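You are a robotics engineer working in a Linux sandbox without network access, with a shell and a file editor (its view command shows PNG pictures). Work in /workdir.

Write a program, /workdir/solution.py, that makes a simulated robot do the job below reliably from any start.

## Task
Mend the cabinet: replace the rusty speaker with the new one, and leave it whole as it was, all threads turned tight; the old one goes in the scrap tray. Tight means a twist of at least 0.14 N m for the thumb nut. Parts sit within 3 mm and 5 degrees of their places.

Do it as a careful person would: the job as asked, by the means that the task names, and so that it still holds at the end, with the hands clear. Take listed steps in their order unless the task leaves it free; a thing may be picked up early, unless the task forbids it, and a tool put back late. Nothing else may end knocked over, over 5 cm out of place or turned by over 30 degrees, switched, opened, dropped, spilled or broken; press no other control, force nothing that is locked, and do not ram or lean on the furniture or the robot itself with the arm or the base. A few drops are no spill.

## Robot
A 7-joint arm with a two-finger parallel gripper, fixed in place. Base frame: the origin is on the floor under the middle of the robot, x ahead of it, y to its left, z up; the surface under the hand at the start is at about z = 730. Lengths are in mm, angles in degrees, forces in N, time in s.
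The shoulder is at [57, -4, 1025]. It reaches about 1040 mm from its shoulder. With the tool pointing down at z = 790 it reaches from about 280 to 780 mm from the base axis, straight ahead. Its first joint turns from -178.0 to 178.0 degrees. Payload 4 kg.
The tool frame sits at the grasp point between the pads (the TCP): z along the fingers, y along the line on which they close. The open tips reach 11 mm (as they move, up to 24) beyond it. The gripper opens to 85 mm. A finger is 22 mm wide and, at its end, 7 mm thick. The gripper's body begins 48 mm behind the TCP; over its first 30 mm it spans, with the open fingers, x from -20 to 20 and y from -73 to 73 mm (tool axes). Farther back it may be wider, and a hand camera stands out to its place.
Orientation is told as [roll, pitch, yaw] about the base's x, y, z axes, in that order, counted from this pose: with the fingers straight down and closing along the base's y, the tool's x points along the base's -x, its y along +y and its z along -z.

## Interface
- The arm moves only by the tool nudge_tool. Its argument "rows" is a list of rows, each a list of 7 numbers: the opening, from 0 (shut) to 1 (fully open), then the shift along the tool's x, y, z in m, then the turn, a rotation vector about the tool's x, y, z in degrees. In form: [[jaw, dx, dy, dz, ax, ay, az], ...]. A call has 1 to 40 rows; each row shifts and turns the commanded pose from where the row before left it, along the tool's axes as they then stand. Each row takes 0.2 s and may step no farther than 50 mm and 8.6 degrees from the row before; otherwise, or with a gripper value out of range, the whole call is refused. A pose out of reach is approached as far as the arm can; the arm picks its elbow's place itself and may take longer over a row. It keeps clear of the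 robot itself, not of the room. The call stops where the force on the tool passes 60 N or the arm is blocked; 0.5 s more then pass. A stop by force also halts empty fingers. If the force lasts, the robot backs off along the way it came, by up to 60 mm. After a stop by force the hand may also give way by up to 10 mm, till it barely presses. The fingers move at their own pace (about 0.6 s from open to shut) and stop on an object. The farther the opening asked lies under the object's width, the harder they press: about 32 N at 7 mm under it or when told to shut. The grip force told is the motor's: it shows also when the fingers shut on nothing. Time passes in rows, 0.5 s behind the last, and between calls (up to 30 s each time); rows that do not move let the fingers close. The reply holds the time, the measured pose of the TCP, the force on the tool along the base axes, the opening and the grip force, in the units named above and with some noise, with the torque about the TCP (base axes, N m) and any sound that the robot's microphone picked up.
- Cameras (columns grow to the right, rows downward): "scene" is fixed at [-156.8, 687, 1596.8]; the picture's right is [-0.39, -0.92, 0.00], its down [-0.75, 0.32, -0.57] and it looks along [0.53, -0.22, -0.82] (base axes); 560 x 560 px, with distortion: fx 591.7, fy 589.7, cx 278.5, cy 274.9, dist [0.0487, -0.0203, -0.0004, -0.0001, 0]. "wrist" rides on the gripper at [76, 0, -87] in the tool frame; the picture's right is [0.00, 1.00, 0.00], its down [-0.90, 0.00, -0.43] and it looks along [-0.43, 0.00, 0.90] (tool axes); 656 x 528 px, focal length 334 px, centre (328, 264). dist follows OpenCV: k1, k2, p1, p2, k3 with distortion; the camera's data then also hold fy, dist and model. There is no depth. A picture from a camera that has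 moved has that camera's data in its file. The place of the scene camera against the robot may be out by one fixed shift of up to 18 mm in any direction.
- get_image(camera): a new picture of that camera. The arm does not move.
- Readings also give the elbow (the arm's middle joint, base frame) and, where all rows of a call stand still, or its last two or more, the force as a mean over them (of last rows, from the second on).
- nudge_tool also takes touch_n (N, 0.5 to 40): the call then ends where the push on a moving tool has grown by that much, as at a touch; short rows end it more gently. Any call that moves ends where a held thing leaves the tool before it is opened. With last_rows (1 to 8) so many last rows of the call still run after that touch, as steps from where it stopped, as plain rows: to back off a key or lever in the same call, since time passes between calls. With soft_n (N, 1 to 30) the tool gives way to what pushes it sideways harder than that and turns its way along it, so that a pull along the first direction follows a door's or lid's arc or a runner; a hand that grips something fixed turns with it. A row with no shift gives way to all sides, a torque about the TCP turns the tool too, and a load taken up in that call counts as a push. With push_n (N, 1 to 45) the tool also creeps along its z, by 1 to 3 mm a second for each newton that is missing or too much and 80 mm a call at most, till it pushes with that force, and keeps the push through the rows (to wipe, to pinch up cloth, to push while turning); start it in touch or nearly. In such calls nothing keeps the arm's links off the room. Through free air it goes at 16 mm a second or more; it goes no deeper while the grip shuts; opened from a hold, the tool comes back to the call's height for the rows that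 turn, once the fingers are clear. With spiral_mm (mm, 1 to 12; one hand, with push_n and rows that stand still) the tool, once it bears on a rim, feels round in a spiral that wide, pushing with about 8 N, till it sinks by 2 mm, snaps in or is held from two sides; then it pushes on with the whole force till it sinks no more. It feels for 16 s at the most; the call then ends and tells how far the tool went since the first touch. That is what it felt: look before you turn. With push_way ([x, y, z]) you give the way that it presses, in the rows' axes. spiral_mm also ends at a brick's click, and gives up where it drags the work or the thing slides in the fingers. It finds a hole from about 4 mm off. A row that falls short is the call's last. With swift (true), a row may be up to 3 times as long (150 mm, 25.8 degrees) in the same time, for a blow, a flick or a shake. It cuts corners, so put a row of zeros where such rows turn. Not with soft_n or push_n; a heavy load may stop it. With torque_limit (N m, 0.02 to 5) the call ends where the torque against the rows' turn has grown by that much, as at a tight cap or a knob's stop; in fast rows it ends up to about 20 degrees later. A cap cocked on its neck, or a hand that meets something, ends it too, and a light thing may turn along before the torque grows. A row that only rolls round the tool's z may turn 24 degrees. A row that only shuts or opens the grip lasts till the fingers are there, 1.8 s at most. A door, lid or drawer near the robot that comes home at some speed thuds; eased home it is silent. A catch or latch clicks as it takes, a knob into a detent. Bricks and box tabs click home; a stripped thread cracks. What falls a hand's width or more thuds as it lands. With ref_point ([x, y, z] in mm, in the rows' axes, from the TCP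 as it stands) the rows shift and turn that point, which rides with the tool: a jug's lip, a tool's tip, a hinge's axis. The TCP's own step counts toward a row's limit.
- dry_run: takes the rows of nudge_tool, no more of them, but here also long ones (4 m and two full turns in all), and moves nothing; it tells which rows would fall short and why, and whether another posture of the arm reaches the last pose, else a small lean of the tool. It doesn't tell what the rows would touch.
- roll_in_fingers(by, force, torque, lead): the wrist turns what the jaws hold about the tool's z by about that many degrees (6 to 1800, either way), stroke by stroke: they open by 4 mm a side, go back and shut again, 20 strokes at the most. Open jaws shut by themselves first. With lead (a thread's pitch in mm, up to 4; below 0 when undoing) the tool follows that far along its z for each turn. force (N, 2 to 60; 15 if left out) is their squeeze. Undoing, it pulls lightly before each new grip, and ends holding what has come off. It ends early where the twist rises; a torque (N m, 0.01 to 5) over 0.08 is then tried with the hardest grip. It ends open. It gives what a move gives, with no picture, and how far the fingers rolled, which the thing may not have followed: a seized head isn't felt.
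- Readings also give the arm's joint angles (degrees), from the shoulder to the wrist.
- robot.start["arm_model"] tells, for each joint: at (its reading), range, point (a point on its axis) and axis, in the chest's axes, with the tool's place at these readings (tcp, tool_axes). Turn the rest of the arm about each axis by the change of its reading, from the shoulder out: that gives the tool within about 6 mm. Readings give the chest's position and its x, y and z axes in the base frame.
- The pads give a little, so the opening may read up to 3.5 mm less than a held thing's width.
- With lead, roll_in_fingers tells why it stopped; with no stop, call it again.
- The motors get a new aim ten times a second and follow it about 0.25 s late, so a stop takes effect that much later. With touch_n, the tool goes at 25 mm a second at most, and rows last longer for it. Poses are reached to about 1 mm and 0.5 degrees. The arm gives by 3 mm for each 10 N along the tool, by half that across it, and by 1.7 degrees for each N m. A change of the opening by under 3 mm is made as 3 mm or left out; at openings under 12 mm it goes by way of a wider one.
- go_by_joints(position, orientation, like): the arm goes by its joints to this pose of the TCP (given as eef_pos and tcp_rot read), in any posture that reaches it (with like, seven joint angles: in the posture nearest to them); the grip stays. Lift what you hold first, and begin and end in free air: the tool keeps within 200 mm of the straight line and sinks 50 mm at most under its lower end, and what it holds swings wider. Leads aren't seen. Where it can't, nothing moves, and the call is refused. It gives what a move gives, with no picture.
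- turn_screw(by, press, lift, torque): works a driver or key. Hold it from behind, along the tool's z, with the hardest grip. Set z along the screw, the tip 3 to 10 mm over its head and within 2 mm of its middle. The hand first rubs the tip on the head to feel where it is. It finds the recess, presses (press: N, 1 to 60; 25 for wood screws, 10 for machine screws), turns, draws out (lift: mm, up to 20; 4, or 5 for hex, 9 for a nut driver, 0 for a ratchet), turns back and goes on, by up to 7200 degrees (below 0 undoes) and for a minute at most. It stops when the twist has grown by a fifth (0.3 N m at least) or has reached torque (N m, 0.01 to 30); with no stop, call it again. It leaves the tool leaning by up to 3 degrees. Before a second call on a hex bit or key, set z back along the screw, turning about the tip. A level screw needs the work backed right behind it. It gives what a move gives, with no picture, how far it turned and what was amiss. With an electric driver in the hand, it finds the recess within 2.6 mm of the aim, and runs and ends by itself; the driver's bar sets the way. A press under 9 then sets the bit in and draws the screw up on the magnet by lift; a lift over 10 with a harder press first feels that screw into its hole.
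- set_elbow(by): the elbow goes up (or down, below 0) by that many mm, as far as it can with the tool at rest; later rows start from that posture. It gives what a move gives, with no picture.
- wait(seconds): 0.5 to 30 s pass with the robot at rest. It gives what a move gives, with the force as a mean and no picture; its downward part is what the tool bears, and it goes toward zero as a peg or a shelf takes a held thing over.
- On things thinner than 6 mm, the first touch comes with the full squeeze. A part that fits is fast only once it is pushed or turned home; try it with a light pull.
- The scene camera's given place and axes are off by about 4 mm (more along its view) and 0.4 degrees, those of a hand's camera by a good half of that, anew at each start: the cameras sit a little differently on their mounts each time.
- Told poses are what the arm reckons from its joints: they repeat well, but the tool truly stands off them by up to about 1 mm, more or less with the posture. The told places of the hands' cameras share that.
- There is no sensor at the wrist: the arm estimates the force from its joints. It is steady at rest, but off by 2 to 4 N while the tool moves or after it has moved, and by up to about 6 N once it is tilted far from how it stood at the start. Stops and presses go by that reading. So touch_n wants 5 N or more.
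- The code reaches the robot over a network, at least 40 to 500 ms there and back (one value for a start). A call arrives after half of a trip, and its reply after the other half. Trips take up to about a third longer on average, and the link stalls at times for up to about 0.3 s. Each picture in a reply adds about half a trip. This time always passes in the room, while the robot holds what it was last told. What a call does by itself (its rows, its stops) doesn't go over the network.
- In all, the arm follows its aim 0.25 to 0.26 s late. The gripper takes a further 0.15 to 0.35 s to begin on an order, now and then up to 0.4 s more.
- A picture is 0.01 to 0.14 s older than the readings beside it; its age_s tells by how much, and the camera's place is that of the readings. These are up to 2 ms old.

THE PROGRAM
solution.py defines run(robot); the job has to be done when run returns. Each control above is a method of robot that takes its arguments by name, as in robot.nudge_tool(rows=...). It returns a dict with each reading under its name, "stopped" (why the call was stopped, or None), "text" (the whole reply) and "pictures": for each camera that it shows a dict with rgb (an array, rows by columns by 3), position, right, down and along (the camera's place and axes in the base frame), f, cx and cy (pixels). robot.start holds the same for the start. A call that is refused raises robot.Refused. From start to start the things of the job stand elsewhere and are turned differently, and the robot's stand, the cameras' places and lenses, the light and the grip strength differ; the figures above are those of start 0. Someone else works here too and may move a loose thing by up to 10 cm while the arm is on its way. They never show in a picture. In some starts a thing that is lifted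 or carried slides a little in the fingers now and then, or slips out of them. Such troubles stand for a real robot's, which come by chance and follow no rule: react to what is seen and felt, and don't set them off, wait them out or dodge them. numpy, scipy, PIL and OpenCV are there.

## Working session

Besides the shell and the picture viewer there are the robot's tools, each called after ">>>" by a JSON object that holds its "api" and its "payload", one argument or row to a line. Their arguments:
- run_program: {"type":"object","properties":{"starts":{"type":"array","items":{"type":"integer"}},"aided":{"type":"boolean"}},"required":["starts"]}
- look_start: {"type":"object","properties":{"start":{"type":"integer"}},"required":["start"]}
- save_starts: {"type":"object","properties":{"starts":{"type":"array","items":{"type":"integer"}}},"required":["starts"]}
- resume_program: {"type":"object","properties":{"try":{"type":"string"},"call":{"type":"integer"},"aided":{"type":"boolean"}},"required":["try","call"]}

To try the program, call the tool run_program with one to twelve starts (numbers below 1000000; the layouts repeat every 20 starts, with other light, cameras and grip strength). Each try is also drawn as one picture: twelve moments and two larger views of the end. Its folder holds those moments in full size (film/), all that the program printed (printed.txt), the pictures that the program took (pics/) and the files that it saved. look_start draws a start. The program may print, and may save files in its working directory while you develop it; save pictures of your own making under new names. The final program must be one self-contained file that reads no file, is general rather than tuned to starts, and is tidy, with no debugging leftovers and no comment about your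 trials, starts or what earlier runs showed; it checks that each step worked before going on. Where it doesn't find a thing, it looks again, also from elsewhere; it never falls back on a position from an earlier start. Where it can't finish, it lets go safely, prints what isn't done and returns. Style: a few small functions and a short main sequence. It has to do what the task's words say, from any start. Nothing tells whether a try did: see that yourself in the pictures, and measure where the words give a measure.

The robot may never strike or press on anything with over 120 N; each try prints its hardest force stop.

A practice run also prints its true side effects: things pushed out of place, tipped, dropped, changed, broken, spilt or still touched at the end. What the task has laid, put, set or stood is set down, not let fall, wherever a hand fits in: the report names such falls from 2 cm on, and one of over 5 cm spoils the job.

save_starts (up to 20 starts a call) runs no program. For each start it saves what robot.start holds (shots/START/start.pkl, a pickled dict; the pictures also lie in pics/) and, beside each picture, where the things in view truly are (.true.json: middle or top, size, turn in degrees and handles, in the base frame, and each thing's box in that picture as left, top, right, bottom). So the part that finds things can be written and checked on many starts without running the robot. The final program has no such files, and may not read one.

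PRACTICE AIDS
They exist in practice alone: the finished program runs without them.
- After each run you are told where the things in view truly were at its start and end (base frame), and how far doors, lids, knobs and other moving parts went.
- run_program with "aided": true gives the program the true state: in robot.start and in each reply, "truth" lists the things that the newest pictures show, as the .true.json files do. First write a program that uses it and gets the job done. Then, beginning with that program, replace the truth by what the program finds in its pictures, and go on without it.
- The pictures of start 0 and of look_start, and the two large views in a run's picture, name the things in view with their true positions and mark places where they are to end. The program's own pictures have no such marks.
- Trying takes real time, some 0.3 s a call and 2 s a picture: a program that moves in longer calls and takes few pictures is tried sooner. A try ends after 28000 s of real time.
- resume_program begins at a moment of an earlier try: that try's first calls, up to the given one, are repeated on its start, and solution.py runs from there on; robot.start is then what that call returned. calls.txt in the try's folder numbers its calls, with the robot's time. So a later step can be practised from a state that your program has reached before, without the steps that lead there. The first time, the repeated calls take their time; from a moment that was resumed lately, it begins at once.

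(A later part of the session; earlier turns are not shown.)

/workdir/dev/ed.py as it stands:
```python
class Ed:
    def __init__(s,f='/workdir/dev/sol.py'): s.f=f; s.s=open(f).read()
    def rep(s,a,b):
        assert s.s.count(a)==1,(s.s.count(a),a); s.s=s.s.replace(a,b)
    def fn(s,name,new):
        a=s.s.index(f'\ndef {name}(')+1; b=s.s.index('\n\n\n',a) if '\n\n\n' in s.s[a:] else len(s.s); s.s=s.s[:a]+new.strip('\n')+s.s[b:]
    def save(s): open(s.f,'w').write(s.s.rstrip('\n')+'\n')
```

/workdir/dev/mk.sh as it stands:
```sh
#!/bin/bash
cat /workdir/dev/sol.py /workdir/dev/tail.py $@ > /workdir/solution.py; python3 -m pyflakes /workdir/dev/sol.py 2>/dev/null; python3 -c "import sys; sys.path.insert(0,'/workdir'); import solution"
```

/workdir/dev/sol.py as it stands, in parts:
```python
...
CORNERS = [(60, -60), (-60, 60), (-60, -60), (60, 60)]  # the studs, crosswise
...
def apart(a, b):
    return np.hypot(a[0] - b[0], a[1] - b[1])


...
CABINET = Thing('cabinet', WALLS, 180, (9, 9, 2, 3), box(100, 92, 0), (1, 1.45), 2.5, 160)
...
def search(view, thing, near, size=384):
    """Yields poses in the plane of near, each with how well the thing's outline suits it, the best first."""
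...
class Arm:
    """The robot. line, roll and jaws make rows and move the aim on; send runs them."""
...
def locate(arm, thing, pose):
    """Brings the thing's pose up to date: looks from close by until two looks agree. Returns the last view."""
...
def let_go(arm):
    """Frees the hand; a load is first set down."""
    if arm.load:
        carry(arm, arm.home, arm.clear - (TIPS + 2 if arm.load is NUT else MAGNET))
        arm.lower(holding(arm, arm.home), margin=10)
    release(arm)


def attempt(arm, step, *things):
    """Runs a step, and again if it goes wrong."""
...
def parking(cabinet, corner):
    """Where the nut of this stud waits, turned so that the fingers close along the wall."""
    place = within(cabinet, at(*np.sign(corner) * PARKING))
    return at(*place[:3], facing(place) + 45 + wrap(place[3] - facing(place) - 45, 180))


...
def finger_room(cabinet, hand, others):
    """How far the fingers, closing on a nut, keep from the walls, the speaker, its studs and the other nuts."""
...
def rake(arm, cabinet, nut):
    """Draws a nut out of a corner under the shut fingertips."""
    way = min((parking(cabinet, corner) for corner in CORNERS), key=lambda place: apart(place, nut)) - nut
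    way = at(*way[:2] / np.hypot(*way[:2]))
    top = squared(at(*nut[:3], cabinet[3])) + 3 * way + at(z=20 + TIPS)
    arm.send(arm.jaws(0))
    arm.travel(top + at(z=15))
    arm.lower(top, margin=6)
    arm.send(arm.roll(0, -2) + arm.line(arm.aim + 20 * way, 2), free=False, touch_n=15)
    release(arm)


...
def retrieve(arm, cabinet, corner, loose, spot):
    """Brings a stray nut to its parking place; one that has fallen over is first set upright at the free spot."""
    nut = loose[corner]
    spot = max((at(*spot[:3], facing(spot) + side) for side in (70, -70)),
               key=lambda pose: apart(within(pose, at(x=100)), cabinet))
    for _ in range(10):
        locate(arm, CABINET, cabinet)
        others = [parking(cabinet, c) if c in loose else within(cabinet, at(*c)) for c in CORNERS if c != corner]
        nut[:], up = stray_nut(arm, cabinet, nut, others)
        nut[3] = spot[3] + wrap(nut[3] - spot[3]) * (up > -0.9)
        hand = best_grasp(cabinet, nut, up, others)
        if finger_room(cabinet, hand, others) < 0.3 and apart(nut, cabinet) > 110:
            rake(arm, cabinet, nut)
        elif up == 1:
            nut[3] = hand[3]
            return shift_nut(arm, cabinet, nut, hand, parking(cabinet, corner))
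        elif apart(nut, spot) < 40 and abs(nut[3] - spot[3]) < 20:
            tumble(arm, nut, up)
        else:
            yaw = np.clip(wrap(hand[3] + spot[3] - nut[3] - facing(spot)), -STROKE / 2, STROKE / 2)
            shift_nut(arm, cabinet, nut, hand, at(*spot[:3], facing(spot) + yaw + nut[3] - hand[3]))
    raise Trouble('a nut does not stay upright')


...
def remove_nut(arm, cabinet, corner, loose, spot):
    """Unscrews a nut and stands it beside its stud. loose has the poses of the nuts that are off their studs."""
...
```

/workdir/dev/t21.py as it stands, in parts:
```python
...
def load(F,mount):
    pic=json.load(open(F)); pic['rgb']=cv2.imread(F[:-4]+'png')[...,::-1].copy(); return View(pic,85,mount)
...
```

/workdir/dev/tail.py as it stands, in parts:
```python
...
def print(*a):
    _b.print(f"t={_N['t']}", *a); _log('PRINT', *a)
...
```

>>> {"api": "run_program", "payload": {
  "starts": [237,238,223,225,220,226,231,239],
  "aided": true
}}

```text
start 237: the program ran to its end; ended at 2228 s after 1165 calls; force stops 0; side effects: none; picture: runs/028_start237/film.png
truly, at the start (base frame, mm): new speaker middle [235.0, 742.0, 768.0], turned -121.0 degrees; thumb nut middle [363.0, 519.0, 768.0], turned -45.0 degrees; thumb nut middle [448.0, 604.0, 768.0], turned -45.0 degrees; thumb nut middle [448.0, 434.0, 768.0], turned -45.0 degrees; thumb nut middle [533.0, 519.0, 768.0], turned -45.0 degrees; rusty speaker middle [448.0, 519.0, 784.0], turned -45.0 degrees; scrap tray top [626.0, 334.0, 743.0], turned 135.0 degrees; grey job board middle [420.0, 491.0, 734.0], turned -45.0 degrees; speaker cabinet front middle [448.0, 519.0, 759.0], turned -45.0 degrees
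truly, at the end (base frame, mm): new speaker middle [447.0, 520.0, 784.0], turned -45.0 degrees; thumb nut middle [363.0, 520.0, 768.0], turned -3.0 degrees; thumb nut middle [448.0, 605.0, 768.0], turned 167.0 degrees; thumb nut middle [448.0, 435.0, 768.0], turned 30.0 degrees; thumb nut middle [533.0, 520.0, 768.0], turned 9.0 degrees; rusty speaker middle [626.0, 336.0, 772.0], turned -45.0 degrees; scrap tray top [626.0, 335.0, 743.0], turned 135.0 degrees; speaker cabinet front middle [448.0, 520.0, 759.0], turned -45.0 degrees; grey job board middle [420.0, 492.0, 734.0], turned -45.0 degrees; leaflet middle [715.0, 704.0, 863.0], turned -38.0 degrees; scrap tray middle [626.0, 335.0, 751.0], turned -45.0 degrees
398.3 drop remove 1.0 0. 690.2 drop refit 0.5 0. 779.0 drop refit 0.8 0. 862.3 drop refit 1.0 0. 950.9 drop refit 1.0 0. 1152.2 drop refit 1.0 20. 1410.8 drop refit 0.5 0. 2224.9 The new speaker is in, its nuts are tight, and the rusty one is in the tray.

start 238: the program ran to its end; ended at 2262 s after 1154 calls; force stops 0; side effects: none; picture: runs/028_start238/film.png
truly, at the start (base frame, mm): new speaker middle [356.0, 637.0, 768.0], turned -160.0 degrees; thumb nut middle [470.0, 413.0, 768.0], turned -45.0 degrees; thumb nut middle [554.0, 498.0, 768.0], turned -45.0 degrees; thumb nut middle [554.0, 328.0, 768.0], turned -45.0 degrees; thumb nut middle [639.0, 413.0, 768.0], turned -45.0 degrees; rusty speaker middle [554.0, 413.0, 784.0], turned -45.0 degrees; scrap tray top [733.0, 228.0, 743.0], turned 135.0 degrees
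truly, at the end (base frame, mm): new speaker middle [552.0, 412.0, 784.0], turned -45.0 degrees; thumb nut middle [468.0, 412.0, 768.0], turned -105.0 degrees; thumb nut middle [553.0, 497.0, 768.0], turned 86.0 degrees; thumb nut middle [552.0, 327.0, 768.0], turned -137.0 degrees; thumb nut middle [637.0, 412.0, 768.0], turned -147.0 degrees; rusty speaker middle [731.0, 228.0, 772.0], turned -45.0 degrees; scrap tray top [731.0, 227.0, 743.0], turned 135.0 degrees; speaker cabinet front middle [553.0, 412.0, 759.0], turned -45.0 degrees; grey job board middle [525.0, 384.0, 734.0], turned -45.0 degrees; leaflet middle [785.0, 589.0, 863.0], turned -58.0 degrees; scrap tray middle [731.0, 227.0, 751.0], turned -45.0 degrees
535.1 drop remove 1.0 8. 747.0 drop refit 1.0 0. 975.9 drop refit 1.0 0. 1060.6 drop refit 1.0 0. 1265.3 drop refit 1.0 0. 1352.2 drop refit 0.7 8. 1438.8 drop refit 0.4 8. 2259.3 The new speaker is in, its nuts are tight, and the rusty one is in the tray.

start 223: the program ran to its end; ended at 2118 s after 1060 calls; force stops 0; side effects: none; picture: runs/028_start223/film.png
truly, at the start (base frame, mm): new speaker middle [197.0, 619.0, 768.0], turned -125.0 degrees; thumb nut middle [363.0, 519.0, 768.0], turned -45.0 degrees; thumb nut middle [448.0, 604.0, 768.0], turned -45.0 degrees; thumb nut middle [448.0, 434.0, 768.0], turned -45.0 degrees; thumb nut middle [533.0, 519.0, 768.0], turned -45.0 degrees; rusty speaker middle [448.0, 519.0, 784.0], turned -45.0 degrees; scrap tray top [626.0, 334.0, 743.0], turned 135.0 degrees; scrap tray middle [626.0, 334.0, 751.0], turned -45.0 degrees; grey job board middle [420.0, 491.0, 734.0], turned -45.0 degrees; speaker cabinet front middle [448.0, 519.0, 759.0], turned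 -45.0 degrees
truly, at the end (base frame, mm): new speaker middle [447.0, 519.0, 784.0], turned -45.0 degrees; thumb nut middle [362.0, 519.0, 768.0], turned 172.0 degrees; thumb nut middle [447.0, 604.0, 768.0], turned 30.0 degrees; thumb nut middle [447.0, 435.0, 768.0], turned -1.0 degrees; thumb nut middle [532.0, 520.0, 768.0], turned 54.0 degrees; rusty speaker middle [625.0, 336.0, 772.0], turned -45.0 degrees; scrap tray top [626.0, 334.0, 743.0], turned 135.0 degrees; speaker cabinet front middle [447.0, 519.0, 759.0], turned -45.0 degrees; leaflet middle [681.0, 670.0, 863.0], turned -40.0 degrees; grey job board middle [419.0, 491.0, 734.0], turned -45.0 degrees; scrap tray middle [626.0, 334.0, 751.0], turned -45.0 degrees
585.9 the rusty speaker has slipped out of the fingers. 850.6 drop refit 1.0 8. 1054.0 drop refit 1.0 0. 1147.3 drop refit 0.5 0. 1454.8 drop refit 1.0 0. 1548.8 drop refit 0.9 20. 2115.4 The new speaker is in, its nuts are tight, and the rusty one is in the tray.

start 225: the program ran to its end; ended at 1015 s after 445 calls; force stops 0; side effects: none; picture: runs/028_start225/film.png
truly, at the start (base frame, mm): new speaker middle [350.0, 657.0, 768.0], turned 133.0 degrees; thumb nut middle [399.0, 484.0, 768.0], turned -45.0 degrees; thumb nut middle [484.0, 569.0, 768.0], turned -45.0 degrees; thumb nut middle [484.0, 399.0, 768.0], turned -45.0 degrees; thumb nut middle [569.0, 484.0, 768.0], turned -45.0 degrees; rusty speaker middle [484.0, 484.0, 784.0], turned -45.0 degrees; scrap tray top [662.0, 298.0, 743.0], turned 135.0 degrees; grey job board middle [455.0, 455.0, 734.0], turned -45.0 degrees; speaker cabinet front middle [484.0, 484.0, 759.0], turned -45.0 degrees; scrap tray middle [662.0,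 298.0, 751.0], turned -45.0 degrees
truly, at the end (base frame, mm): new speaker middle [351.0, 656.0, 768.0], turned 133.0 degrees; thumb nut middle [392.0, 520.0, 764.0], turned 38.0 degrees; thumb nut middle [447.0, 575.0, 764.0], turned 38.0 degrees; thumb nut middle [522.0, 390.0, 764.0], turned 49.0 degrees; thumb nut middle [563.0, 464.0, 768.0], turned 41.0 degrees; rusty speaker middle [484.0, 483.0, 784.0], turned -45.0 degrees; scrap tray top [662.0, 298.0, 743.0], turned 135.0 degrees; speaker cabinet front middle [484.0, 483.0, 759.0], turned -45.0 degrees; grey job board middle [456.0, 455.0, 734.0], turned -45.0 degrees; scrap tray middle [662.0, 298.0, 751.0], turned -45.0 degrees; leaflet middle [817.0, 625.0, 863.0], turned -31.0 degrees
truly, parts that move: mailer front wall turns from 90 (shut) to 0 (open) degrees: 0 at the start, 0 to 0 on the way, 0 at the end; mailer right front ear turns from 90 (shut) to 0 (open) degrees: -0 at the start, -0 to -0 on the way, -0 at the end; mailer left front ear turns from 90 (shut) to 0 (open) degrees: -0 at the start, -0 to -0 on the way, -0 at the end
576.0 drop remove 1.0 20. 625.0 the fingers did not get round the thumb nut. 673.7 the fingers did not get round the thumb nut. 722.0 the fingers did not get round the thumb nut. 769.5 the fingers did not get round the thumb nut. 817.8 the fingers did not get round the thumb nut. 865.5 the fingers did not get round the thumb nut. 913.6 the fingers did not get round the thumb nut. 963.7 the fingers did not get round the thumb nut. 1010.6 Stopped: the fingers did not get round the thumb nut. Not done: take the nuts off, scrap the rusty speaker, fit the new one, put the nuts on, tighten them.

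start 220: the program ran to its end; ended at 3114 s after 1491 calls; force stops 0; side effects: none; picture: runs/028_start220/film.png
truly, at the start (base frame, mm): new speaker middle [122.0, 547.0, 768.0], turned 49.0 degrees; thumb nut middle [293.0, 448.0, 768.0], turned -45.0 degrees; thumb nut middle [378.0, 533.0, 768.0], turned -45.0 degrees; thumb nut middle [378.0, 363.0, 768.0], turned -45.0 degrees; thumb nut middle [462.0, 448.0, 768.0], turned -45.0 degrees; rusty speaker middle [378.0, 448.0, 784.0], turned -45.0 degrees; scrap tray top [556.0, 263.0, 743.0], turned 135.0 degrees; speaker cabinet front middle [378.0, 448.0, 759.0], turned -45.0 degrees; grey job board middle [349.0, 420.0, 734.0], turned -45.0 degrees; scrap tray middle [556.0, 263.0, 751.0], turned -45.0 degrees
truly, at the end (base frame, mm): new speaker middle [378.0, 448.0, 784.0], turned -45.0 degrees; thumb nut middle [293.0, 449.0, 768.0], turned -169.0 degrees; thumb nut middle [378.0, 534.0, 768.0], turned 53.0 degrees; thumb nut middle [378.0, 364.0, 768.0], turned 23.0 degrees; thumb nut middle [463.0, 449.0, 768.0], turned -1.0 degrees; rusty speaker middle [556.0, 264.0, 772.0], turned -45.0 degrees; scrap tray top [556.0, 264.0, 743.0], turned 135.0 degrees; speaker cabinet front middle [378.0, 449.0, 759.0], turned -45.0 degrees; grey job board middle [350.0, 421.0, 734.0], turned -45.0 degrees; scrap tray middle [556.0, 264.0, 751.0], turned -45.0 degrees; leaflet middle [637.0, 688.0, 863.0], turned -60.0 degrees
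truly, parts that move: mailer front wall turns from 90 (shut) to 0 (open) degrees: 0 at the start, 0 to 0 on the way, 0 at the end
434.4 drop remove 0.5 20. 643.0 drop remove 0.3 8. 1035.9 drop refit 0.8 0. 1146.6 drop refit 0.6 0. 1372.2 drop refit 0.3 8. 1491.1 the thumb nut has slipped out of the fingers. 1621.6 the thumb nut has slipped out of the fingers. 1888.4 drop refit 0.4 20. 2258.8 drop refit 0.6 0. 3110.1 The new speaker is in, its nuts are tight, and the rusty one is in the tray.

start 226: the program ran to its end; ended at 2411 s after 1269 calls; force stops 0; side effects: none; picture: runs/028_start226/film.png
truly, at the start (base frame, mm): new speaker middle [271.0, 504.0, 768.0], turned 174.0 degrees; thumb nut middle [434.0, 378.0, 768.0], turned -45.0 degrees; thumb nut middle [519.0, 462.0, 768.0], turned -45.0 degrees; thumb nut middle [519.0, 293.0, 768.0], turned -45.0 degrees; thumb nut middle [604.0, 378.0, 768.0], turned -45.0 degrees; rusty speaker middle [519.0, 378.0, 784.0], turned -45.0 degrees; scrap tray top [697.0, 192.0, 743.0], turned 135.0 degrees; scrap tray middle [697.0, 192.0, 751.0], turned -45.0 degrees; grey job board middle [491.0, 349.0, 734.0], turned -45.0 degrees; speaker cabinet front middle [519.0, 378.0, 759.0], turned -45.0 degrees
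truly, at the end (base frame, mm): new speaker middle [520.0, 377.0, 784.0], turned -45.0 degrees; thumb nut middle [436.0, 378.0, 768.0], turned -75.0 degrees; thumb nut middle [521.0, 463.0, 768.0], turned 48.0 degrees; thumb nut middle [521.0, 293.0, 768.0], turned -127.0 degrees; thumb nut middle [606.0, 378.0, 768.0], turned 23.0 degrees; rusty speaker middle [700.0, 194.0, 772.0], turned -45.0 degrees; scrap tray top [698.0, 192.0, 743.0], turned 135.0 degrees; speaker cabinet front middle [521.0, 378.0, 759.0], turned -45.0 degrees; leaflet middle [741.0, 513.0, 863.0], turned -45.0 degrees; grey job board middle [492.0, 349.0, 734.0], turned -45.0 degrees; scrap tray middle [698.0, 192.0, 751.0], turned -45.0 degrees
150.9 drop remove 0.5 0. 339.4 drop remove 0.1 0. 1022.7 drop refit 0.8 0. 1227.9 drop refit 0.9 0. 1308.0 drop refit 0.6 0. 1504.8 drop refit 0.9 0. 1704.4 drop refit 0.5 20. 2408.0 The new speaker is in, its nuts are tight, and the rusty one is in the tray.

start 231: the program ran to its end; ended at 2141 s after 1014 calls; force stops 0; side effects: none; picture: runs/028_start231/film.png
truly, at the start (base frame, mm): new speaker middle [225.0, 692.0, 768.0], turned 135.0 degrees; thumb nut middle [328.0, 484.0, 768.0], turned -45.0 degrees; thumb nut middle [413.0, 569.0, 768.0], turned -45.0 degrees; thumb nut middle [413.0, 399.0, 768.0], turned -45.0 degrees; thumb nut middle [498.0, 484.0, 768.0], turned -45.0 degrees; rusty speaker middle [413.0, 484.0, 784.0], turned -45.0 degrees; scrap tray top [591.0, 298.0, 743.0], turned 135.0 degrees; grey job board middle [385.0, 455.0, 734.0], turned -45.0 degrees; speaker cabinet front middle [413.0, 484.0, 759.0], turned -45.0 degrees; scrap tray middle [591.0, 298.0, 751.0], turned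 -45.0 degrees
truly, at the end (base frame, mm): new speaker middle [412.0, 481.0, 784.0], turned -45.0 degrees; thumb nut middle [328.0, 481.0, 768.0], turned -1.0 degrees; thumb nut middle [413.0, 566.0, 768.0], turned 2.0 degrees; thumb nut middle [413.0, 396.0, 768.0], turned -164.0 degrees; thumb nut middle [497.0, 481.0, 768.0], turned -69.0 degrees; rusty speaker middle [592.0, 296.0, 772.0], turned -45.0 degrees; scrap tray top [591.0, 297.0, 743.0], turned 135.0 degrees; speaker cabinet front middle [413.0, 481.0, 759.0], turned -45.0 degrees; grey job board middle [385.0, 454.0, 734.0], turned -45.0 degrees; scrap tray middle [591.0, 297.0, 751.0], turned -45.0 degrees; leaflet middle [578.0, 766.0, 863.0], turned -63.0 degrees
163.4 drop remove 1.0 8. 488.5 drop remove 1.0 0. 1134.3 drop refit 0.2 0. 1234.2 drop refit 1.0 0. 1484.5 the thumb nut has shifted in the fingers. 1527.2 drop refit 0.8 8. 2137.3 The new speaker is in, its nuts are tight, and the rusty one is in the tray.

start 239: the program ran to its end; ended at 2626 s after 1173 calls; force stops 0; side effects: none; picture: runs/028_start239/film.png
truly, at the start (base frame, mm): new speaker middle [150.0, 475.0, 768.0], turned 94.0 degrees; thumb nut middle [328.0, 342.0, 768.0], turned -45.0 degrees; thumb nut middle [413.0, 427.0, 768.0], turned -45.0 degrees; thumb nut middle [413.0, 257.0, 768.0], turned -45.0 degrees; thumb nut middle [498.0, 342.0, 768.0], turned -45.0 degrees; rusty speaker middle [413.0, 342.0, 784.0], turned -45.0 degrees; scrap tray top [591.0, 157.0, 743.0], turned 135.0 degrees; scrap tray middle [591.0, 157.0, 751.0], turned -45.0 degrees; white power plug middle [846.0, 48.0, 736.0], turned 135.0 degrees; yellow power plug middle [843.0, -4.0, 736.0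], turned 135.0 degrees; speaker cabinet front middle [413.0, 342.0, 759.0], turned -45.0 degrees; grey job board middle [385.0, 314.0, 734.0], turned -45.0 degrees; black power plug middle [895.0, 54.0, 736.0], turned 135.0 degrees
truly, at the end (base frame, mm): new speaker middle [411.0, 342.0, 784.0], turned -45.0 degrees; thumb nut middle [327.0, 342.0, 768.0], turned -180.0 degrees; thumb nut middle [412.0, 427.0, 768.0], turned 58.0 degrees; thumb nut middle [412.0, 257.0, 768.0], turned 88.0 degrees; thumb nut middle [496.0, 342.0, 768.0], turned 16.0 degrees; rusty speaker middle [590.0, 158.0, 772.0], turned -45.0 degrees; scrap tray top [590.0, 157.0, 743.0], turned 135.0 degrees; speaker cabinet front middle [412.0, 342.0, 759.0], turned -45.0 degrees; grey job board middle [384.0, 314.0, 734.0], turned -45.0 degrees; scrap tray middle [590.0, 157.0, 751.0], turned -45.0 degrees; leaflet middle [537.0, 617.0, 863.0], turned -52.0 degrees
179.4 drop remove 1.0 0. 426.7 drop remove 0.3 20. 1025.8 drop refit 1.0 0. 1141.0 drop refit 0.2 8. 1262.1 drop refit 0.5 0. 1517.8 drop refit 1.0 20. 1745.1 drop refit 0.4 0. 2622.0 The new speaker is in, its nuts are tight, and the rusty one is in the tray.
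```

```bash
cd /workdir; grep -c DROP runs/028*/dbg.txt | tr '\n' ' '; echo; awk '/DROP/{f=1} f' runs/028_start225/dbg.txt | head -75 | grep -vE 'travel|lookout' | cut -c1-330
```

```text
runs/028_start220/dbg.txt:7 runs/028_start223/dbg.txt:5 runs/028_start225/dbg.txt:1 runs/028_start226/dbg.txt:7 runs/028_start231/dbg.txt:5 runs/028_start237/dbg.txt:7 runs/028_start238/dbg.txt:7 runs/028_start239/dbg.txt:7 
DROP False 1 20
PRINT Trying again: drop remove 1.0 20.
#192 [1012] t=577.3 let_go/release n=3 p=[578.1, 446.3, 850.1] r=[-0.1, -19.9, -45.0] F=[-0.4, 0.1, -0.9] Mz=-0.16 w=34.3 g=0.0 j=[42, 66, -28, 38, 45, 85, 74]
#195 PIC16 remove_nut/parked_nut/look [('new s', [351.0, 656.0, 768.0], 133.0, 0), ('thumb', [392.0, 520.0, 764.0], 38.0, 0), ('thumb', [447.0, 575.0, 764.0], 38.0, 0), ('thumb', [522.0, 390.0, 764.0], 49.0, 0), ('thumb', [563.0, 464.0, 769.0], 41.0, 173), ('rusty', [484.0, 483.0, 784.0], -45.0, 0), ('speak', [484.0, 483.0, 759.
   find thumb nut [522.55 389.48 755.2  -45.     0.     0.  ] share 0.92
#199 PIC17 remove_nut/parked_nut/retrieve/locate/look [('new s', [351.0, 656.0, 768.0], 133.0, 0), ('thumb', [392.0, 520.0, 764.0], 38.0, 0), ('thumb', [447.0, 575.0, 764.0], 38.0, 0), ('thumb', [522.0, 390.0, 764.0], 49.0, 0), ('thumb', [563.0, 464.0, 769.0], 41.0, 173), ('rusty', [484.0, 483.0, 784.0], -45.0, 0), ('speak', [48
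   find cabinet [484.69 482.71 755.24 -45.     0.     0.  ] share 0.93
#200 [1027] t=590.4 remove_nut/parked_nut/retrieve/stray_nut n=1 p=[463.4, 461.9, 915.0] r=[-0.1, 0.0, -135.3] F=[-0.2, 0.1, -0.9] Mz=-0.04 w=84.8 g=0.1 j=[39, 50, -24, 57, 19, 76, -15]
#203 PIC18 remove_nut/parked_nut/retrieve/stray_nut/look [('new s', [351.0, 656.0, 768.0], 133.0, 0), ('thumb', [392.0, 520.0, 764.0], 38.0, 0), ('thumb', [447.0, 575.0, 764.0], 38.0, 0), ('thumb', [522.0, 390.0, 764.0], 49.0, 0), ('thumb', [563.0, 464.0, 769.0], 41.0, 173), ('rusty', [484.0, 483.0, 784.0], -45.0, 0), ('speak', 
   glint [563.62 463.71 765.24   0.     0.     0.  ]
#206 PIC19 remove_nut/parked_nut/retrieve/stray_nut/look [('new s', [351.0, 656.0, 768.0], 133.0, 0), ('thumb', [392.0, 520.0, 764.0], 38.0, 0), ('thumb', [447.0, 575.0, 764.0], 38.0, 0), ('thumb', [522.0, 390.0, 764.0], 49.0, 0), ('thumb', [563.0, 464.0, 769.0], 41.0, 173), ('rusty', [484.0, 483.0, 784.0], -45.0, 0), ('speak', 
#209 PIC20 remove_nut/parked_nut/retrieve/stray_nut/look [('new s', [351.0, 656.0, 768.0], 133.0, 0), ('thumb', [392.0, 520.0, 764.0], 38.0, 0), ('thumb', [447.0, 575.0, 764.0], 38.0, 0), ('thumb', [522.0, 390.0, 764.0], 49.0, 0), ('thumb', [563.0, 464.0, 769.0], 41.0, 173), ('rusty', [484.0, 483.0, 784.0], -45.0, 0), ('speak', 
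#212 PIC21 remove_nut/parked_nut/retrieve/stray_nut/look [('new s', [351.0, 656.0, 768.0], 133.0, 0), ('thumb', [392.0, 520.0, 764.0], 38.0, 0), ('thumb', [447.0, 575.0, 764.0], 38.0, 0), ('thumb', [522.0, 390.0, 764.0], 49.0, 0), ('thumb', [563.0, 464.0, 769.0], 41.0, 173), ('rusty', [484.0, 483.0, 784.0], -45.0, 0), ('speak', 
#215 PIC22 remove_nut/parked_nut/retrieve/stray_nut/look [('new s', [351.0, 656.0, 768.0], 133.0, 0), ('thumb', [392.0, 520.0, 764.0], 38.0, 0), ('thumb', [447.0, 575.0, 764.0], 38.0, 0), ('thumb', [522.0, 390.0, 764.0], 49.0, 0), ('thumb', [563.0, 464.0, 769.0], 41.0, 173), ('rusty', [484.0, 483.0, 784.0], -45.0, 0), ('speak', 
   body [563.14 464.16 769.54] [-0.04  0.03 -1.  ] 0.4173808335980612 0.6s
   fit nut_pose 48 [563.59 463.83 750.43   0.     0.     0.  ] d [ 0.44 -0.33 -0.29  0.    0.    0.  ] share 0.51 
   fit <genexpr> 16 [564.41 463.33 750.99   0.     0.     0.  ] d [ 0.82 -0.5   0.57  0.    0.    0.  ] share 0.55 
   fit <genexpr> 16 [564.54 463.41 749.16   0.     0.     0.  ] d [ 0.95 -0.42 -1.27  0.    0.    0.  ] share 0.97 
   grasp [563.14 464.16 759.98 -85.58   0.     0.  ] -0.998625566669883 [ 563.14  464.16  785.98 -180.58    0.      0.  ] room -0.9595827341037175
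#216 [1057] t=615.8 remove_nut/parked_nut/retrieve/shift_nut/take n=1 p=[544.9, 471.2, 850.5] r=[-0.1, -0.3, -20.7] F=[-1.6, 0.0, -2.2] Mz=-0.01 w=34.3 g=0.1 j=[33, 66, -42, 40, 38, 82, 101]
#219 [1067] t=625.0 remove_nut/parked_nut/retrieve/shift_nut/take/lower n=8 p=[563.1, 467.0, 792.0] r=[-0.4, 0.1, 179.7] F=[0.1, 0.4, -0.8] Mz=0.05 w=34.3 g=0.0 j=[38, 67, -16, 41, 15, 73, -49] stopped in row 8: the force on the tool changed by as much as was asked; the commanded pose now lies on the row's line, as far along as 
PRINT Trying again: the fingers did not get round the thumb nut.
#220 [1069] t=626.6 let_go/release n=4 p=[563.3, 467.0, 849.0] r=[-0.4, 0.1, 179.7] F=[-0.4, -0.5, -1.2] Mz=-0.04 w=34.3 g=0.1 j=[38, 64, -16, 37, 14, 80, -48]
#223 PIC23 remove_nut/parked_nut/look [('new s', [351.0, 656.0, 768.0], 133.0, 0), ('thumb', [392.0, 520.0, 764.0], 38.0, 0), ('thumb', [447.0, 575.0, 764.0], 38.0, 0), ('thumb', [522.0, 390.0, 764.0], 49.0, 0), ('thumb', [563.0, 464.0, 769.0], 41.0, 173), ('rusty', [484.0, 483.0, 784.0], -45.0, 0), ('speak', [484.0, 483.0, 759.
   find thumb nut [522.4  389.58 755.24 -45.     0.     0.  ] share 0.90
#227 PIC24 remove_nut/parked_nut/retrieve/locate/look [('new s', [351.0, 656.0, 768.0], 133.0, 0), ('thumb', [392.0, 520.0, 764.0], 38.0, 0), ('thumb', [447.0, 575.0, 764.0], 38.0, 0), ('thumb', [522.0, 390.0, 764.0], 49.0, 0), ('thumb', [563.0, 464.0, 769.0], 41.0, 173), ('rusty', [484.0, 483.0, 784.0], -45.0, 0), ('speak', [48
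   find cabinet [484.79 482.71 755.13 -44.98   0.     0.  ] share 0.93
#228 [1083] t=638.5 remove_nut/parked_nut/retrieve/stray_nut n=1 p=[463.7, 461.7, 914.9] r=[0.1, -0.2, -135.2] F=[-0.1, -0.8, -0.6] Mz=-0.1 w=85.3 g=0.3 j=[38, 50, -26, 57, 21, 77, -16]
#231 PIC25 remove_nut/parked_nut/retrieve/stray_nut/look [('new s', [351.0, 656.0, 768.0], 133.0, 0), ('thumb', [392.0, 520.0, 764.0], 38.0, 0), ('thumb', [447.0, 575.0, 764.0], 38.0, 0), ('thumb', [522.0, 390.0, 764.0], 49.0, 0), ('thumb', [563.0, 464.0, 769.0], 41.0, 173), ('rusty', [484.0, 483.0, 784.0], -45.0, 0), ('speak', 
   glint [561.14 466.16 765.13   0.     0.     0.  ]
#234 PIC26 remove_nut/parked_nut/retrieve/stray_nut/look [('new s', [351.0, 656.0, 768.0], 133.0, 0), ('thumb', [392.0, 520.0, 764.0], 38.0, 0), ('thumb', [447.0, 575.0, 764.0], 38.0, 0), ('thumb', [522.0, 390.0, 764.0], 49.0, 0), ('thumb', [563.0, 464.0, 769.0], 41.0, 173), ('rusty', [484.0, 483.0, 784.0], -45.0, 0), ('speak', 
#237 PIC27 remove_nut/parked_nut/retrieve/stray_nut/look [('new s', [351.0, 656.0, 768.0], 133.0, 0), ('thumb', [392.0, 520.0, 764.0], 38.0, 0), ('thumb', [447.0, 575.0, 764.0], 38.0, 0), ('thumb', [522.0, 390.0, 764.0], 49.0, 0), ('thumb', [563.0, 464.0, 769.0], 41.0, 173), ('rusty', [484.0, 483.0, 784.0], -45.0, 0), ('speak', 
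#240 PIC28 remove_nut/parked_nut/retrieve/stray_nut/look [('new s', [351.0, 656.0, 768.0], 133.0, 0), ('thumb', [392.0, 520.0, 764.0], 38.0, 0), ('thumb', [447.0, 575.0, 764.0], 38.0, 0), ('thumb', [522.0, 390.0, 764.0], 49.0, 0), ('thumb', [563.0, 464.0, 769.0], 41.0, 173), ('rusty', [484.0, 483.0, 784.0], -45.0, 0), ('speak', 
#243 PIC29 remove_nut/parked_nut/retrieve/stray_nut/look [('new s', [351.0, 656.0, 768.0], 133.0, 0), ('thumb', [392.0, 520.0, 764.0], 38.0, 0), ('thumb', [447.0, 575.0, 764.0], 38.0, 0), ('thumb', [522.0, 390.0, 764.0], 49.0, 0), ('thumb', [563.0, 464.0, 769.0], 41.0, 173), ('rusty', [484.0, 483.0, 784.0], -45.0, 0), ('speak', 
   body [563.25 464.02 769.32] [-0.08  0.06 -1.  ] 0.42892668872511613 1.6s
   fit nut_pose 48 [563.5  464.03 749.45   0.     0.     0.  ] d [ 0.25  0.01 -1.55  0.    0.    0.  ] share 0.47 
   fit <genexpr> 16 [563.41 463.71 749.89   0.     0.     0.  ] d [-0.09 -0.33  0.44  0.    0.    0.  ] share 0.38 
   fit <genexpr> 16 [564.52 463.43 749.14   0.     0.     0.  ] d [ 1.02 -0.6  -0.31  0.    0.    0.  ] share 0.95 
   grasp [563.25 464.02 759.29 -85.58   0.     0.  ] -0.9951813805143755 [ 563.25  464.02  785.29 -180.58    0.      0.  ] room -1.0734219167562316
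#244 [1111] t=664.7 remove_nut/parked_nut/retrieve/shift_nut/take n=1 p=[542.6, 473.2, 850.3] r=[0.3, -0.1, -20.4] F=[0.2, -0.9, 0.0] Mz=0.09 w=34.3 g=0.0 j=[33, 66, -43, 41, 39, 82, 100]
#247 [1118] t=673.7 remove_nut/parked_nut/retrieve/shift_nut/take/lower n=8 p=[563.9, 464.3, 793.3] r=[0.1, -0.1, 179.4] F=[1.2, -0.2, 0.0] Mz=0.01 w=34.3 g=0.5 j=[37, 68, -19, 40, 18, 74, -50] stopped in row 8: the force on the tool changed by as much as was asked; the commanded pose now lies on the row's line, as far along as 
```

```bash
cd /workdir; grep -h '   grasp' runs/028*/dbg.txt | python3 -c "
import sys,re
for l in sys.stdin:
    v=re.findall(r'\[([^\]]*)\]',l); up=float(l.split(']')[1].split('[')[0]); room=float(l.split()[-1])
    if room<1.5: print(f'z{float(v[0].split()[2]):.0f} up{up:.1f} room{room:.1f}',end=' | ')
"; echo; grep -c '   grasp' runs/028*/dbg.txt | tr '\n' ' '; echo; grep -B3 'PRINT Trying again: the thumb nut has slipped' runs/028_start220/dbg.txt | cut -c1-260
```

```text
z756 up-1.0 room0.7 | z760 up-1.0 room-1.0 | z759 up-1.0 room-1.1 | z760 up-1.0 room-0.9 | z760 up-1.0 room-1.1 | z760 up-1.0 room-1.2 | z760 up-1.0 room-1.1 | z760 up-1.0 room-1.2 | z760 up-1.0 room-0.9 | z760 up-1.0 room-1.1 | z754 up-0.1 room0.8 | z756 up-1.0 room-1.7 | z754 up-0.1 room-3.6 | 
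runs/028_start220/dbg.txt:21 runs/028_start223/dbg.txt:9 runs/028_start225/dbg.txt:9 runs/028_start226/dbg.txt:16 runs/028_start231/dbg.txt:8 runs/028_start237/dbg.txt:11 runs/028_start238/dbg.txt:12 runs/028_start239/dbg.txt:13 
#698 [1981] t=1487.3 refit_nut/parked_nut/retrieve/tumble/take/settle n=1 p=[150.7, 575.4, 765.0] r=[-0.2, -29.9, 2.2] F=[-1.7, -0.1, -0.3] Mz=-0.16 w=34.4 g=0.0 j=[102, 57, 11, 79, 27, 50, 68]
#699 [1983] t=1488.8 refit_nut/parked_nut/retrieve/tumble/take n=1 p=[150.5, 575.5, 766.2] r=[0.5, -30.0, 1.9] F=[0.2, 1.0, 0.3] Mz=-0.3 w=21.2 g=44.3 j=[102, 56, 12, 79, 27, 50, 68]
#700 [1986] t=1491.1 refit_nut/parked_nut/retrieve/tumble/take/lift n=7 p=[151.1, 574.7, 785.1] r=[0.4, -30.0, 1.9] F=[-0.2, 0.8, -1.5] Mz=-0.38 w=0.0 g=31.6 j=[103, 55, 12, 79, 26, 51, 69] stopped in row 7: the held thing left the tool; the commanded pose is 
PRINT Trying again: the thumb nut has slipped out of the fingers.
--
#765 [2103] t=1616.8 refit_nut/parked_nut/retrieve/shift_nut/take/lift n=7 p=[144.9, 573.9, 783.7] r=[-0.1, -0.1, -176.3] F=[0.5, -0.1, -0.4] Mz=0.01 w=21.2 g=43.9 j=[63, 58, -38, 75, 37, 59, -103]
#766 [2104] t=1617.9 refit_nut/parked_nut/retrieve/shift_nut/set_down/carry/carry/travel n=1 p=[145.1, 573.5, 815.5] r=[-0.1, -0.1, -176.3] F=[0.2, -0.5, -0.6] Mz=-0.09 w=21.2 g=43.8 j=[62, 56, -40, 74, 37, 63, -102]
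#767 [2108] t=1621.6 refit_nut/parked_nut/retrieve/shift_nut/set_down/carry/carry/travel n=25 p=[156.4, 575.0, 816.0] r=[0.2, -0.2, -71.8] F=[0.5, -1.3, -0.7] Mz=-0.09 w=0.0 g=35.2 j=[55, 64, -60, 72, 55, 73, -6] stopped in row 15: the held thing left the tool
PRINT Trying again: the thumb nut has slipped out of the fingers.
```

```bash
cd /workdir/dev; cat > /tmp/e6.py <<'EOF'
import sys; sys.path.insert(0,'/workdir/dev')
from ed import *
e=Ed()
e.rep('''    """Draws a nut out of a corner under the shut fingertips."""
    way = min((parking(cabinet, corner) for corner in CORNERS), key=lambda place: apart(place, nut)) - nut
''','''    """Draws a nut under the shut fingertips away from the speaker, or out of a corner."""
    nearest = min((parking(cabinet, corner) for corner in CORNERS), key=lambda place: apart(place, nut))
    way = nut - cabinet if apart(nut, cabinet) < 110 else nearest - nut
''')
e.rep('''    for _ in range(10):
        locate(arm, CABINET, cabinet)
        others''','''    for count in range(10):
        locate(arm, CABINET, cabinet)
        others''')
e.rep("if finger_room(cabinet, hand, others) < 0.3 and apart(nut, cabinet) > 110:","if finger_room(cabinet, hand, others) < 0.3 and count % 4 < 3:")
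e.save()
EOF
python3 /tmp/e6.py; ls ../runs/028_start225/*.pkl; grep -B2 DROP ../runs/028_start225/dbg.txt | cut -c1-120
python3 - <<'EOF'
import pickle,glob,numpy as np
f=sorted(glob.glob('/workdir/runs/028_start225/state_*remove_nut.pkl'),key=lambda s:int(s.split('_')[-3]))[-1]
s=pickle.load(open(f,'rb')); cab,corner,loose,spot=s['things']
L={k:np.round(v,2).tolist() for k,v in loose.items()}
open('/workdir/dev/h9.py','w').write(f'''

def _run(robot):
    arm = Arm(robot); arm.mount = np.array({np.round(s['mount'],3).tolist()}); arm.clear = {float(s['clear']):.2f}; arm.opening = 34
    cabinet, corner, spot = np.array({np.round(cab,2).tolist()}), {corner}, np.array({np.round(spot,2).tolist()})
    loose = {{k: np.array(v) for k, v in {L}.items()}}
    loose[corner] = parking(cabinet, corner)
    attempt(arm, parked_nut, cabinet, corner, loose, spot)
    print('parked')
    let_go(arm)
''')
EOF
cat h9.py; ./mk.sh h9.py
```

```text
../runs/028_start225/state_113_remove_nut.pkl
../runs/028_start225/state_155_remove_nut.pkl
../runs/028_start225/state_31_remove_nut.pkl
../runs/028_start225/state_3_calibrate.pkl
../runs/028_start225/state_443_let_go.pkl
../runs/028_start225/state_73_remove_nut.pkl
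#190 [1009] t=574.5 remove_nut/set_down/carry n=3 p=[578.4, 447.0, 810.5] r=[-0.1, -20.0, -45.0] F=[-0.1, -1.8, -1.4] Mz
#191 [1011] t=576.0 remove_nut/set_down/carry n=1 p=[578.3, 446.9, 810.3] r=[-0.2, -20.0, -45.0] F=[0.4, -1.8, -0.9] Mz=
DROP False 1 20


def _run(robot):
    arm = Arm(robot); arm.mount = np.array([0.389, -0.794, 2.438, -0.113, 0.094, 0.009]); arm.clear = 849.20; arm.opening = 34
    cabinet, corner, spot = np.array([484.56, 482.84, 755.2, -45.01, 0.0, 0.0]), (60, 60), np.array([660.52, 299.87, 743.2, -45.02, 0.0, 0.0])
    loose = {k: np.array(v) for k, v in {(60, -60): [522.37, 390.13, 755.2, -45.04, 0.0, 0.0], (-60, 60): [447.82, 574.88, 755.2, -45.02, 0.0, 0.0], (-60, -60): [392.06, 519.64, 755.2, -45.01, 0.0, 0.0]}.items()}
    loose[corner] = parking(cabinet, corner)
    attempt(arm, parked_nut, cabinet, corner, loose, spot)
    print('parked')
    let_go(arm)
```

>>> {"api": "resume_program", "payload": {
  "try": "028_start225",
  "call": 192,
  "aided": true
}}

```text
start 225: the program ran to its end; ended at 1049 s after 251 calls; force stops 0; side effects: none; picture: runs/029_start225/film.png
truly, at the start (base frame, mm): new speaker middle [350.0, 657.0, 768.0], turned 133.0 degrees; thumb nut middle [399.0, 484.0, 768.0], turned -45.0 degrees; thumb nut middle [484.0, 569.0, 768.0], turned -45.0 degrees; thumb nut middle [484.0, 399.0, 768.0], turned -45.0 degrees; thumb nut middle [569.0, 484.0, 768.0], turned -45.0 degrees; rusty speaker middle [484.0, 484.0, 784.0], turned -45.0 degrees; scrap tray top [662.0, 298.0, 743.0], turned 135.0 degrees; grey job board middle [455.0, 455.0, 734.0], turned -45.0 degrees; speaker cabinet front middle [484.0, 484.0, 759.0], turned -45.0 degrees; scrap tray middle [662.0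, 298.0, 751.0], turned -45.0 degrees
truly, at the end (base frame, mm): new speaker middle [351.0, 656.0, 768.0], turned 133.0 degrees; thumb nut middle [392.0, 520.0, 764.0], turned 38.0 degrees; thumb nut middle [447.0, 575.0, 764.0], turned 38.0 degrees; thumb nut middle [522.0, 390.0, 764.0], turned 49.0 degrees; thumb nut middle [578.0, 445.0, 764.0], turned -34.0 degrees; rusty speaker middle [484.0, 483.0, 784.0], turned -45.0 degrees; scrap tray top [662.0, 298.0, 743.0], turned 135.0 degrees; speaker cabinet front middle [484.0, 483.0, 759.0], turned -45.0 degrees; grey job board middle [456.0, 455.0, 734.0], turned -45.0 degrees; scrap tray middle [662.0, 298.0, 751.0], turned -45.0 degrees; leaflet middle [817.0, 625.0, 863.0], turned -31.0 degrees; mailer right front ear middle [461.0, 309.0, 525.0], turned to -0.0 degrees (shut 90.0, open 0.0); mailer front wall middle [384.0, 384.0, 525.0], turned to 0.0 degrees (shut 90.0, open 0.0); mailer left front ear middle [309.0, 461.0, 525.0], turned to -0.0 degrees (shut 90.0, open 0.0); green job board middle [498.0, 498.0, 453.0], turned -45.0 degrees
truly, parts that move: mailer front wall turns from 90 (shut) to 0 (open) degrees: 0 at the start, 0 to 0 on the way, 0 at the end; mailer right front ear turns from 90 (shut) to 0 (open) degrees: -0 at the start, -0 to -0 on the way, -0 at the end; mailer left front ear turns from 90 (shut) to 0 (open) degrees: -0 at the start, -0 to -0 on the way, -0 at the end
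t=959.0 Trying again: the fingers have missed the thumb nut.
t=1047.5 parked
```

```bash
cd /workdir; cat > /tmp/rl.py <<'EOF'
import sys,re,ast,numpy as np
tr=None
for l in open(sys.argv[1]):
    if ' PIC' in l and '[(' in l: tr=[t for t in ast.literal_eval(l[l.index('[('):]) if t[0]=='thumb']
    if l.startswith('   grasp'):
        v=[np.array(x.split(),float) for x in re.findall(r'\[([^\]]*)\]',l)]; up=float(l.split(']')[1].split('[')[0])
        t=min(tr,key=lambda t:np.hypot(*(np.array(t[1][:2])-v[0][:2])))
        print('\nsee',v[0][:4].round(),f'up {up:.2f} room {float(l.split()[-1]):.1f} true',t[1],t[3],end=' -> '); last=None
    m=re.search(r'retrieve/(rake|tumble|shift_nut)',l)
    if m and m.group(1)!=last: last=m.group(1); print(last,end=' ')
    if l.startswith(('PRINT','DROP')): print('\n'+l.strip(),end='')
EOF
python3 /tmp/rl.py runs/029_start225/dbg.txt; echo; grep -E 'tumble' runs/029_start225/dbg.txt | cut -c1-215 | sed 's/parked_nut.retrieve.//' | head -40
```

```text
see [563. 464. 760. -86.] up -1.00 room -1.1 true [563.0, 464.0, 769.0] 173 -> rake 
see [566. 464. 758. -86.] up -0.98 room 1.0 true [565.0, 464.0, 768.0] 160 -> shift_nut 
see [660. 301. 744. -86.] up -1.00 room 111.9 true [660.0, 301.0, 752.0] 180 -> tumble 
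see [661. 299. 743.  93.] up -0.04 room 105.7 true [660.0, 300.0, 754.0] 90 -> shift_nut 
see [ 661.  299.  743. -103.] up 0.06 room 110.5 true [660.0, 299.0, 754.0] 90 -> tumble 
see [660. 295. 743.   0.] up 1.00 room 117.5 true [660.0, 295.0, 752.0] 0 -> shift_nut 
PRINT Trying again: the fingers have missed the thumb nut.
see [634. 229. 743.   0.] up 1.00 room 143.0 true [633.0, 229.0, 752.0] 0 -> shift_nut 
PRINT parked
#92 [1134] t=739.7 _run/tumble/take n=1 p=[647.7, 313.9, 849.9] r=[0.2, 0.0, -35.6] F=[0.5, 0.8, -0.9] Mz=0.0 w=34.3 g=0.0 j=[14, 66, -46, 45, 41, 81, 99]
#93 [1139] t=747.0 _run/tumble/take/travel n=33 p=[661.4, 281.0, 849.8] r=[0.1, -29.9, 94.0] F=[-1.1, -1.0, -0.8] Mz=-0.03 w=34.3 g=0.0 j=[5, 57, -16, 62, -19, 59, -90]
#94 [1140] t=748.2 _run/tumble/take/travel n=2 p=[661.3, 280.8, 797.7] r=[0.1, -30.0, 94.2] F=[0.2, -0.2, -1.1] Mz=0.12 w=34.3 g=0.0 j=[4, 61, -17, 63, -18, 54, -87]
#95 [1142] t=750.6 _run/tumble/take/lower n=8 p=[660.6, 296.6, 771.5] r=[0.1, -29.9, 94.2] F=[-0.3, -1.5, -0.9] Mz=0.04 w=34.3 g=0.0 j=[6, 64, -17, 63, -18, 52, -87]
#96 [1143] t=751.6 _run/tumble/take/lower n=1 p=[660.7, 296.4, 771.6] r=[0.1, -29.9, 94.7] F=[-0.9, -1.0, -0.1] Mz=0.03 w=34.3 g=0.2 j=[6, 64, -17, 62, -18, 52, -87]
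#97 [1143] t=752.6 _run/tumble/take/settle n=1 p=[660.7, 296.3, 771.5] r=[0.1, -29.9, 94.7] F=[-0.8, -1.1, -0.3] Mz=0.04 w=34.3 g=0.0 j=[6, 64, -17, 62, -18, 52, -87]
#98 [1144] t=753.6 _run/tumble/take/settle n=1 p=[659.8, 295.9, 771.7] r=[0.1, -29.9, 94.2] F=[-0.8, 0.0, -0.1] Mz=-0.01 w=34.3 g=0.1 j=[6, 64, -17, 63, -18, 51, -87]
#99 [1145] t=754.6 _run/tumble/take/settle n=1 p=[659.6, 296.0, 771.6] r=[0.1, -29.9, 94.2] F=[-0.9, 0.1, -0.2] Mz=-0.02 w=34.3 g=0.1 j=[6, 64, -17, 63, -18, 51, -87]
#100 [1146] t=755.6 _run/tumble/take/settle n=1 p=[660.5, 296.2, 771.5] r=[0.1, -29.9, 94.2] F=[-1.1, -1.9, -0.9] Mz=-0.08 w=34.3 g=0.2 j=[6, 64, -17, 63, -18, 52, -87]
#101 [1147] t=757.0 _run/tumble/take n=1 p=[660.3, 295.9, 771.8] r=[0.1, -30.3, 94.6] F=[-2.5, -0.3, -2.6] Mz=-0.09 w=21.3 g=43.9 j=[5, 64, -17, 63, -18, 52, -87]
#102 [1150] t=759.2 _run/tumble/take/lift n=7 p=[660.7, 296.0, 792.2] r=[0.0, -30.2, 94.7] F=[-1.0, -0.9, -2.2] Mz=-0.01 w=21.3 g=44.0 j=[5, 62, -17, 62, -18, 54, -88]
#103 [1159] t=765.5 _run/tumble n=26 p=[661.9, 280.3, 790.1] r=[-0.2, 60.1, -85.6] F=[-2.3, -1.0, -1.1] Mz=-0.2 w=21.3 g=44.3 j=[-23, 93, -76, 62, 23, 54, 86]
#104 [1160] t=767.1 _run/tumble/lower n=4 p=[661.4, 280.7, 776.1] r=[-0.2, 60.1, -85.6] F=[-3.3, -1.1, -0.2] Mz=-0.16 w=21.3 g=43.7 j=[-23, 94, -76, 61, 23, 54, 86]
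#105 [1166] t=771.1 _run/tumble/lower n=16 p=[662.0, 281.1, 764.5] r=[0.1, 59.8, -85.6] F=[-3.9, -0.4, 4.7] Mz=-0.23 w=21.3 g=43.7 j=[-23, 95, -75, 61, 23, 53, 87]
#106 [1170] t=773.0 _run/tumble/release n=1 p=[662.0, 281.0, 764.6] r=[0.1, 59.8, -85.7] F=[-1.9, -1.1, -0.6] Mz=-0.08 w=32.4 g=0.1 j=[-23, 95, -75, 61, 23, 53, 87]
#107 [1172] t=774.9 _run/tumble/release n=6 p=[661.4, 279.8, 847.5] r=[0.1, 60.1, -85.7] F=[-1.6, -1.8, -1.1] Mz=-0.06 w=32.4 g=0.1 j=[-24, 87, -76, 64, 20, 55, 82]
#161 [1291] t=876.9 _run/tumble/take n=1 p=[645.9, 309.0, 850.3] r=[-0.1, -0.1, -35.7] F=[1.0, -0.4, -0.5] Mz=0.13 w=34.3 g=0.0 j=[14, 65, -46, 46, 42, 81, 99]
#162 [1296] t=884.7 _run/tumble/take/travel n=35 p=[654.8, 269.3, 849.9] r=[0.2, -30.1, 76.4] F=[-0.1, -1.6, -1.0] Mz=0.05 w=34.3 g=0.0 j=[6, 50, -11, 77, -27, 44, -98]
#163 [1297] t=886.0 _run/tumble/take/travel n=2 p=[654.8, 269.5, 796.4] r=[-0.2, -30.0, 76.9] F=[-2.2, -0.9, -1.4] Mz=0.02 w=34.3 g=0.0 j=[5, 54, -12, 78, -28, 38, -94]
#164 [1298] t=888.4 _run/tumble/take/lower n=8 p=[657.9, 284.8, 769.3] r=[-0.2, -30.0, 76.9] F=[0.4, -0.3, -0.2] Mz=0.14 w=34.3 g=0.0 j=[7, 58, -12, 77, -29, 36, -93]
#165 [1299] t=889.4 _run/tumble/take/lower n=1 p=[657.9, 284.4, 769.9] r=[-0.2, -30.0, 76.9] F=[0.4, -0.4, -0.4] Mz=0.14 w=34.3 g=0.1 j=[7, 58, -12, 77, -29, 36, -93]
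#166 [1300] t=890.4 _run/tumble/take/settle n=1 p=[657.8, 284.4, 769.8] r=[-0.2, -30.0, 76.9] F=[0.5, -0.3, -0.2] Mz=0.15 w=34.3 g=0.1 j=[7, 58, -12, 77, -29, 36, -93]
#167 [1302] t=891.8 _run/tumble/take n=1 p=[657.9, 284.5, 770.9] r=[0.4, -29.9, 76.6] F=[0.2, 0.2, -0.1] Mz=0.13 w=21.3 g=44.0 j=[7, 58, -12, 76, -29, 37, -94]
#168 [1305] t=894.1 _run/tumble/take/lift n=7 p=[659.0, 284.3, 789.9] r=[0.3, -29.9, 76.6] F=[-2.3, 0.4, -1.0] Mz=-0.02 w=21.3 g=43.4 j=[6, 56, -13, 76, -27, 38, -96]
#169 [1313] t=900.1 _run/tumble n=26 p=[656.4, 277.7, 788.5] r=[-0.6, 59.9, -103.8] F=[-1.9, 0.0, -2.9] Mz=-0.12 w=21.3 g=43.8 j=[-32, 92, -75, 85, 40, 26, 60]
#170 [1314] t=901.7 _run/tumble/lower n=4 p=[656.1, 278.5, 774.3] r=[0.3, 59.9, -103.0] F=[-1.2, -0.4, -1.8] Mz=0.07 w=21.3 g=44.0 j=[-31, 93, -75, 84, 40, 26, 61]
#171 [1319] t=904.9 _run/tumble/lower n=16 p=[656.1, 278.6, 767.2] r=[0.3, 60.0, -103.0] F=[-2.5, -1.1, -0.2] Mz=0.0 w=21.3 g=44.3 j=[-31, 94, -74, 84, 41, 25, 61] stopped in row 11: the force on
#172 [1321] t=906.2 _run/tumble/release n=1 p=[656.1, 278.5, 767.1] r=[0.4, 59.9, -103.0] F=[-2.7, -1.1, -1.2] Mz=-0.02 w=32.4 g=0.0 j=[-31, 94, -74, 84, 41, 25, 61]
#173 [1322] t=908.2 _run/tumble/release n=6 p=[656.3, 278.6, 848.9] r=[0.4, 59.9, -103.0] F=[-2.7, -1.0, -0.6] Mz=-0.2 w=32.4 g=0.1 j=[-32, 85, -77, 86, 37, 28, 56]
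```

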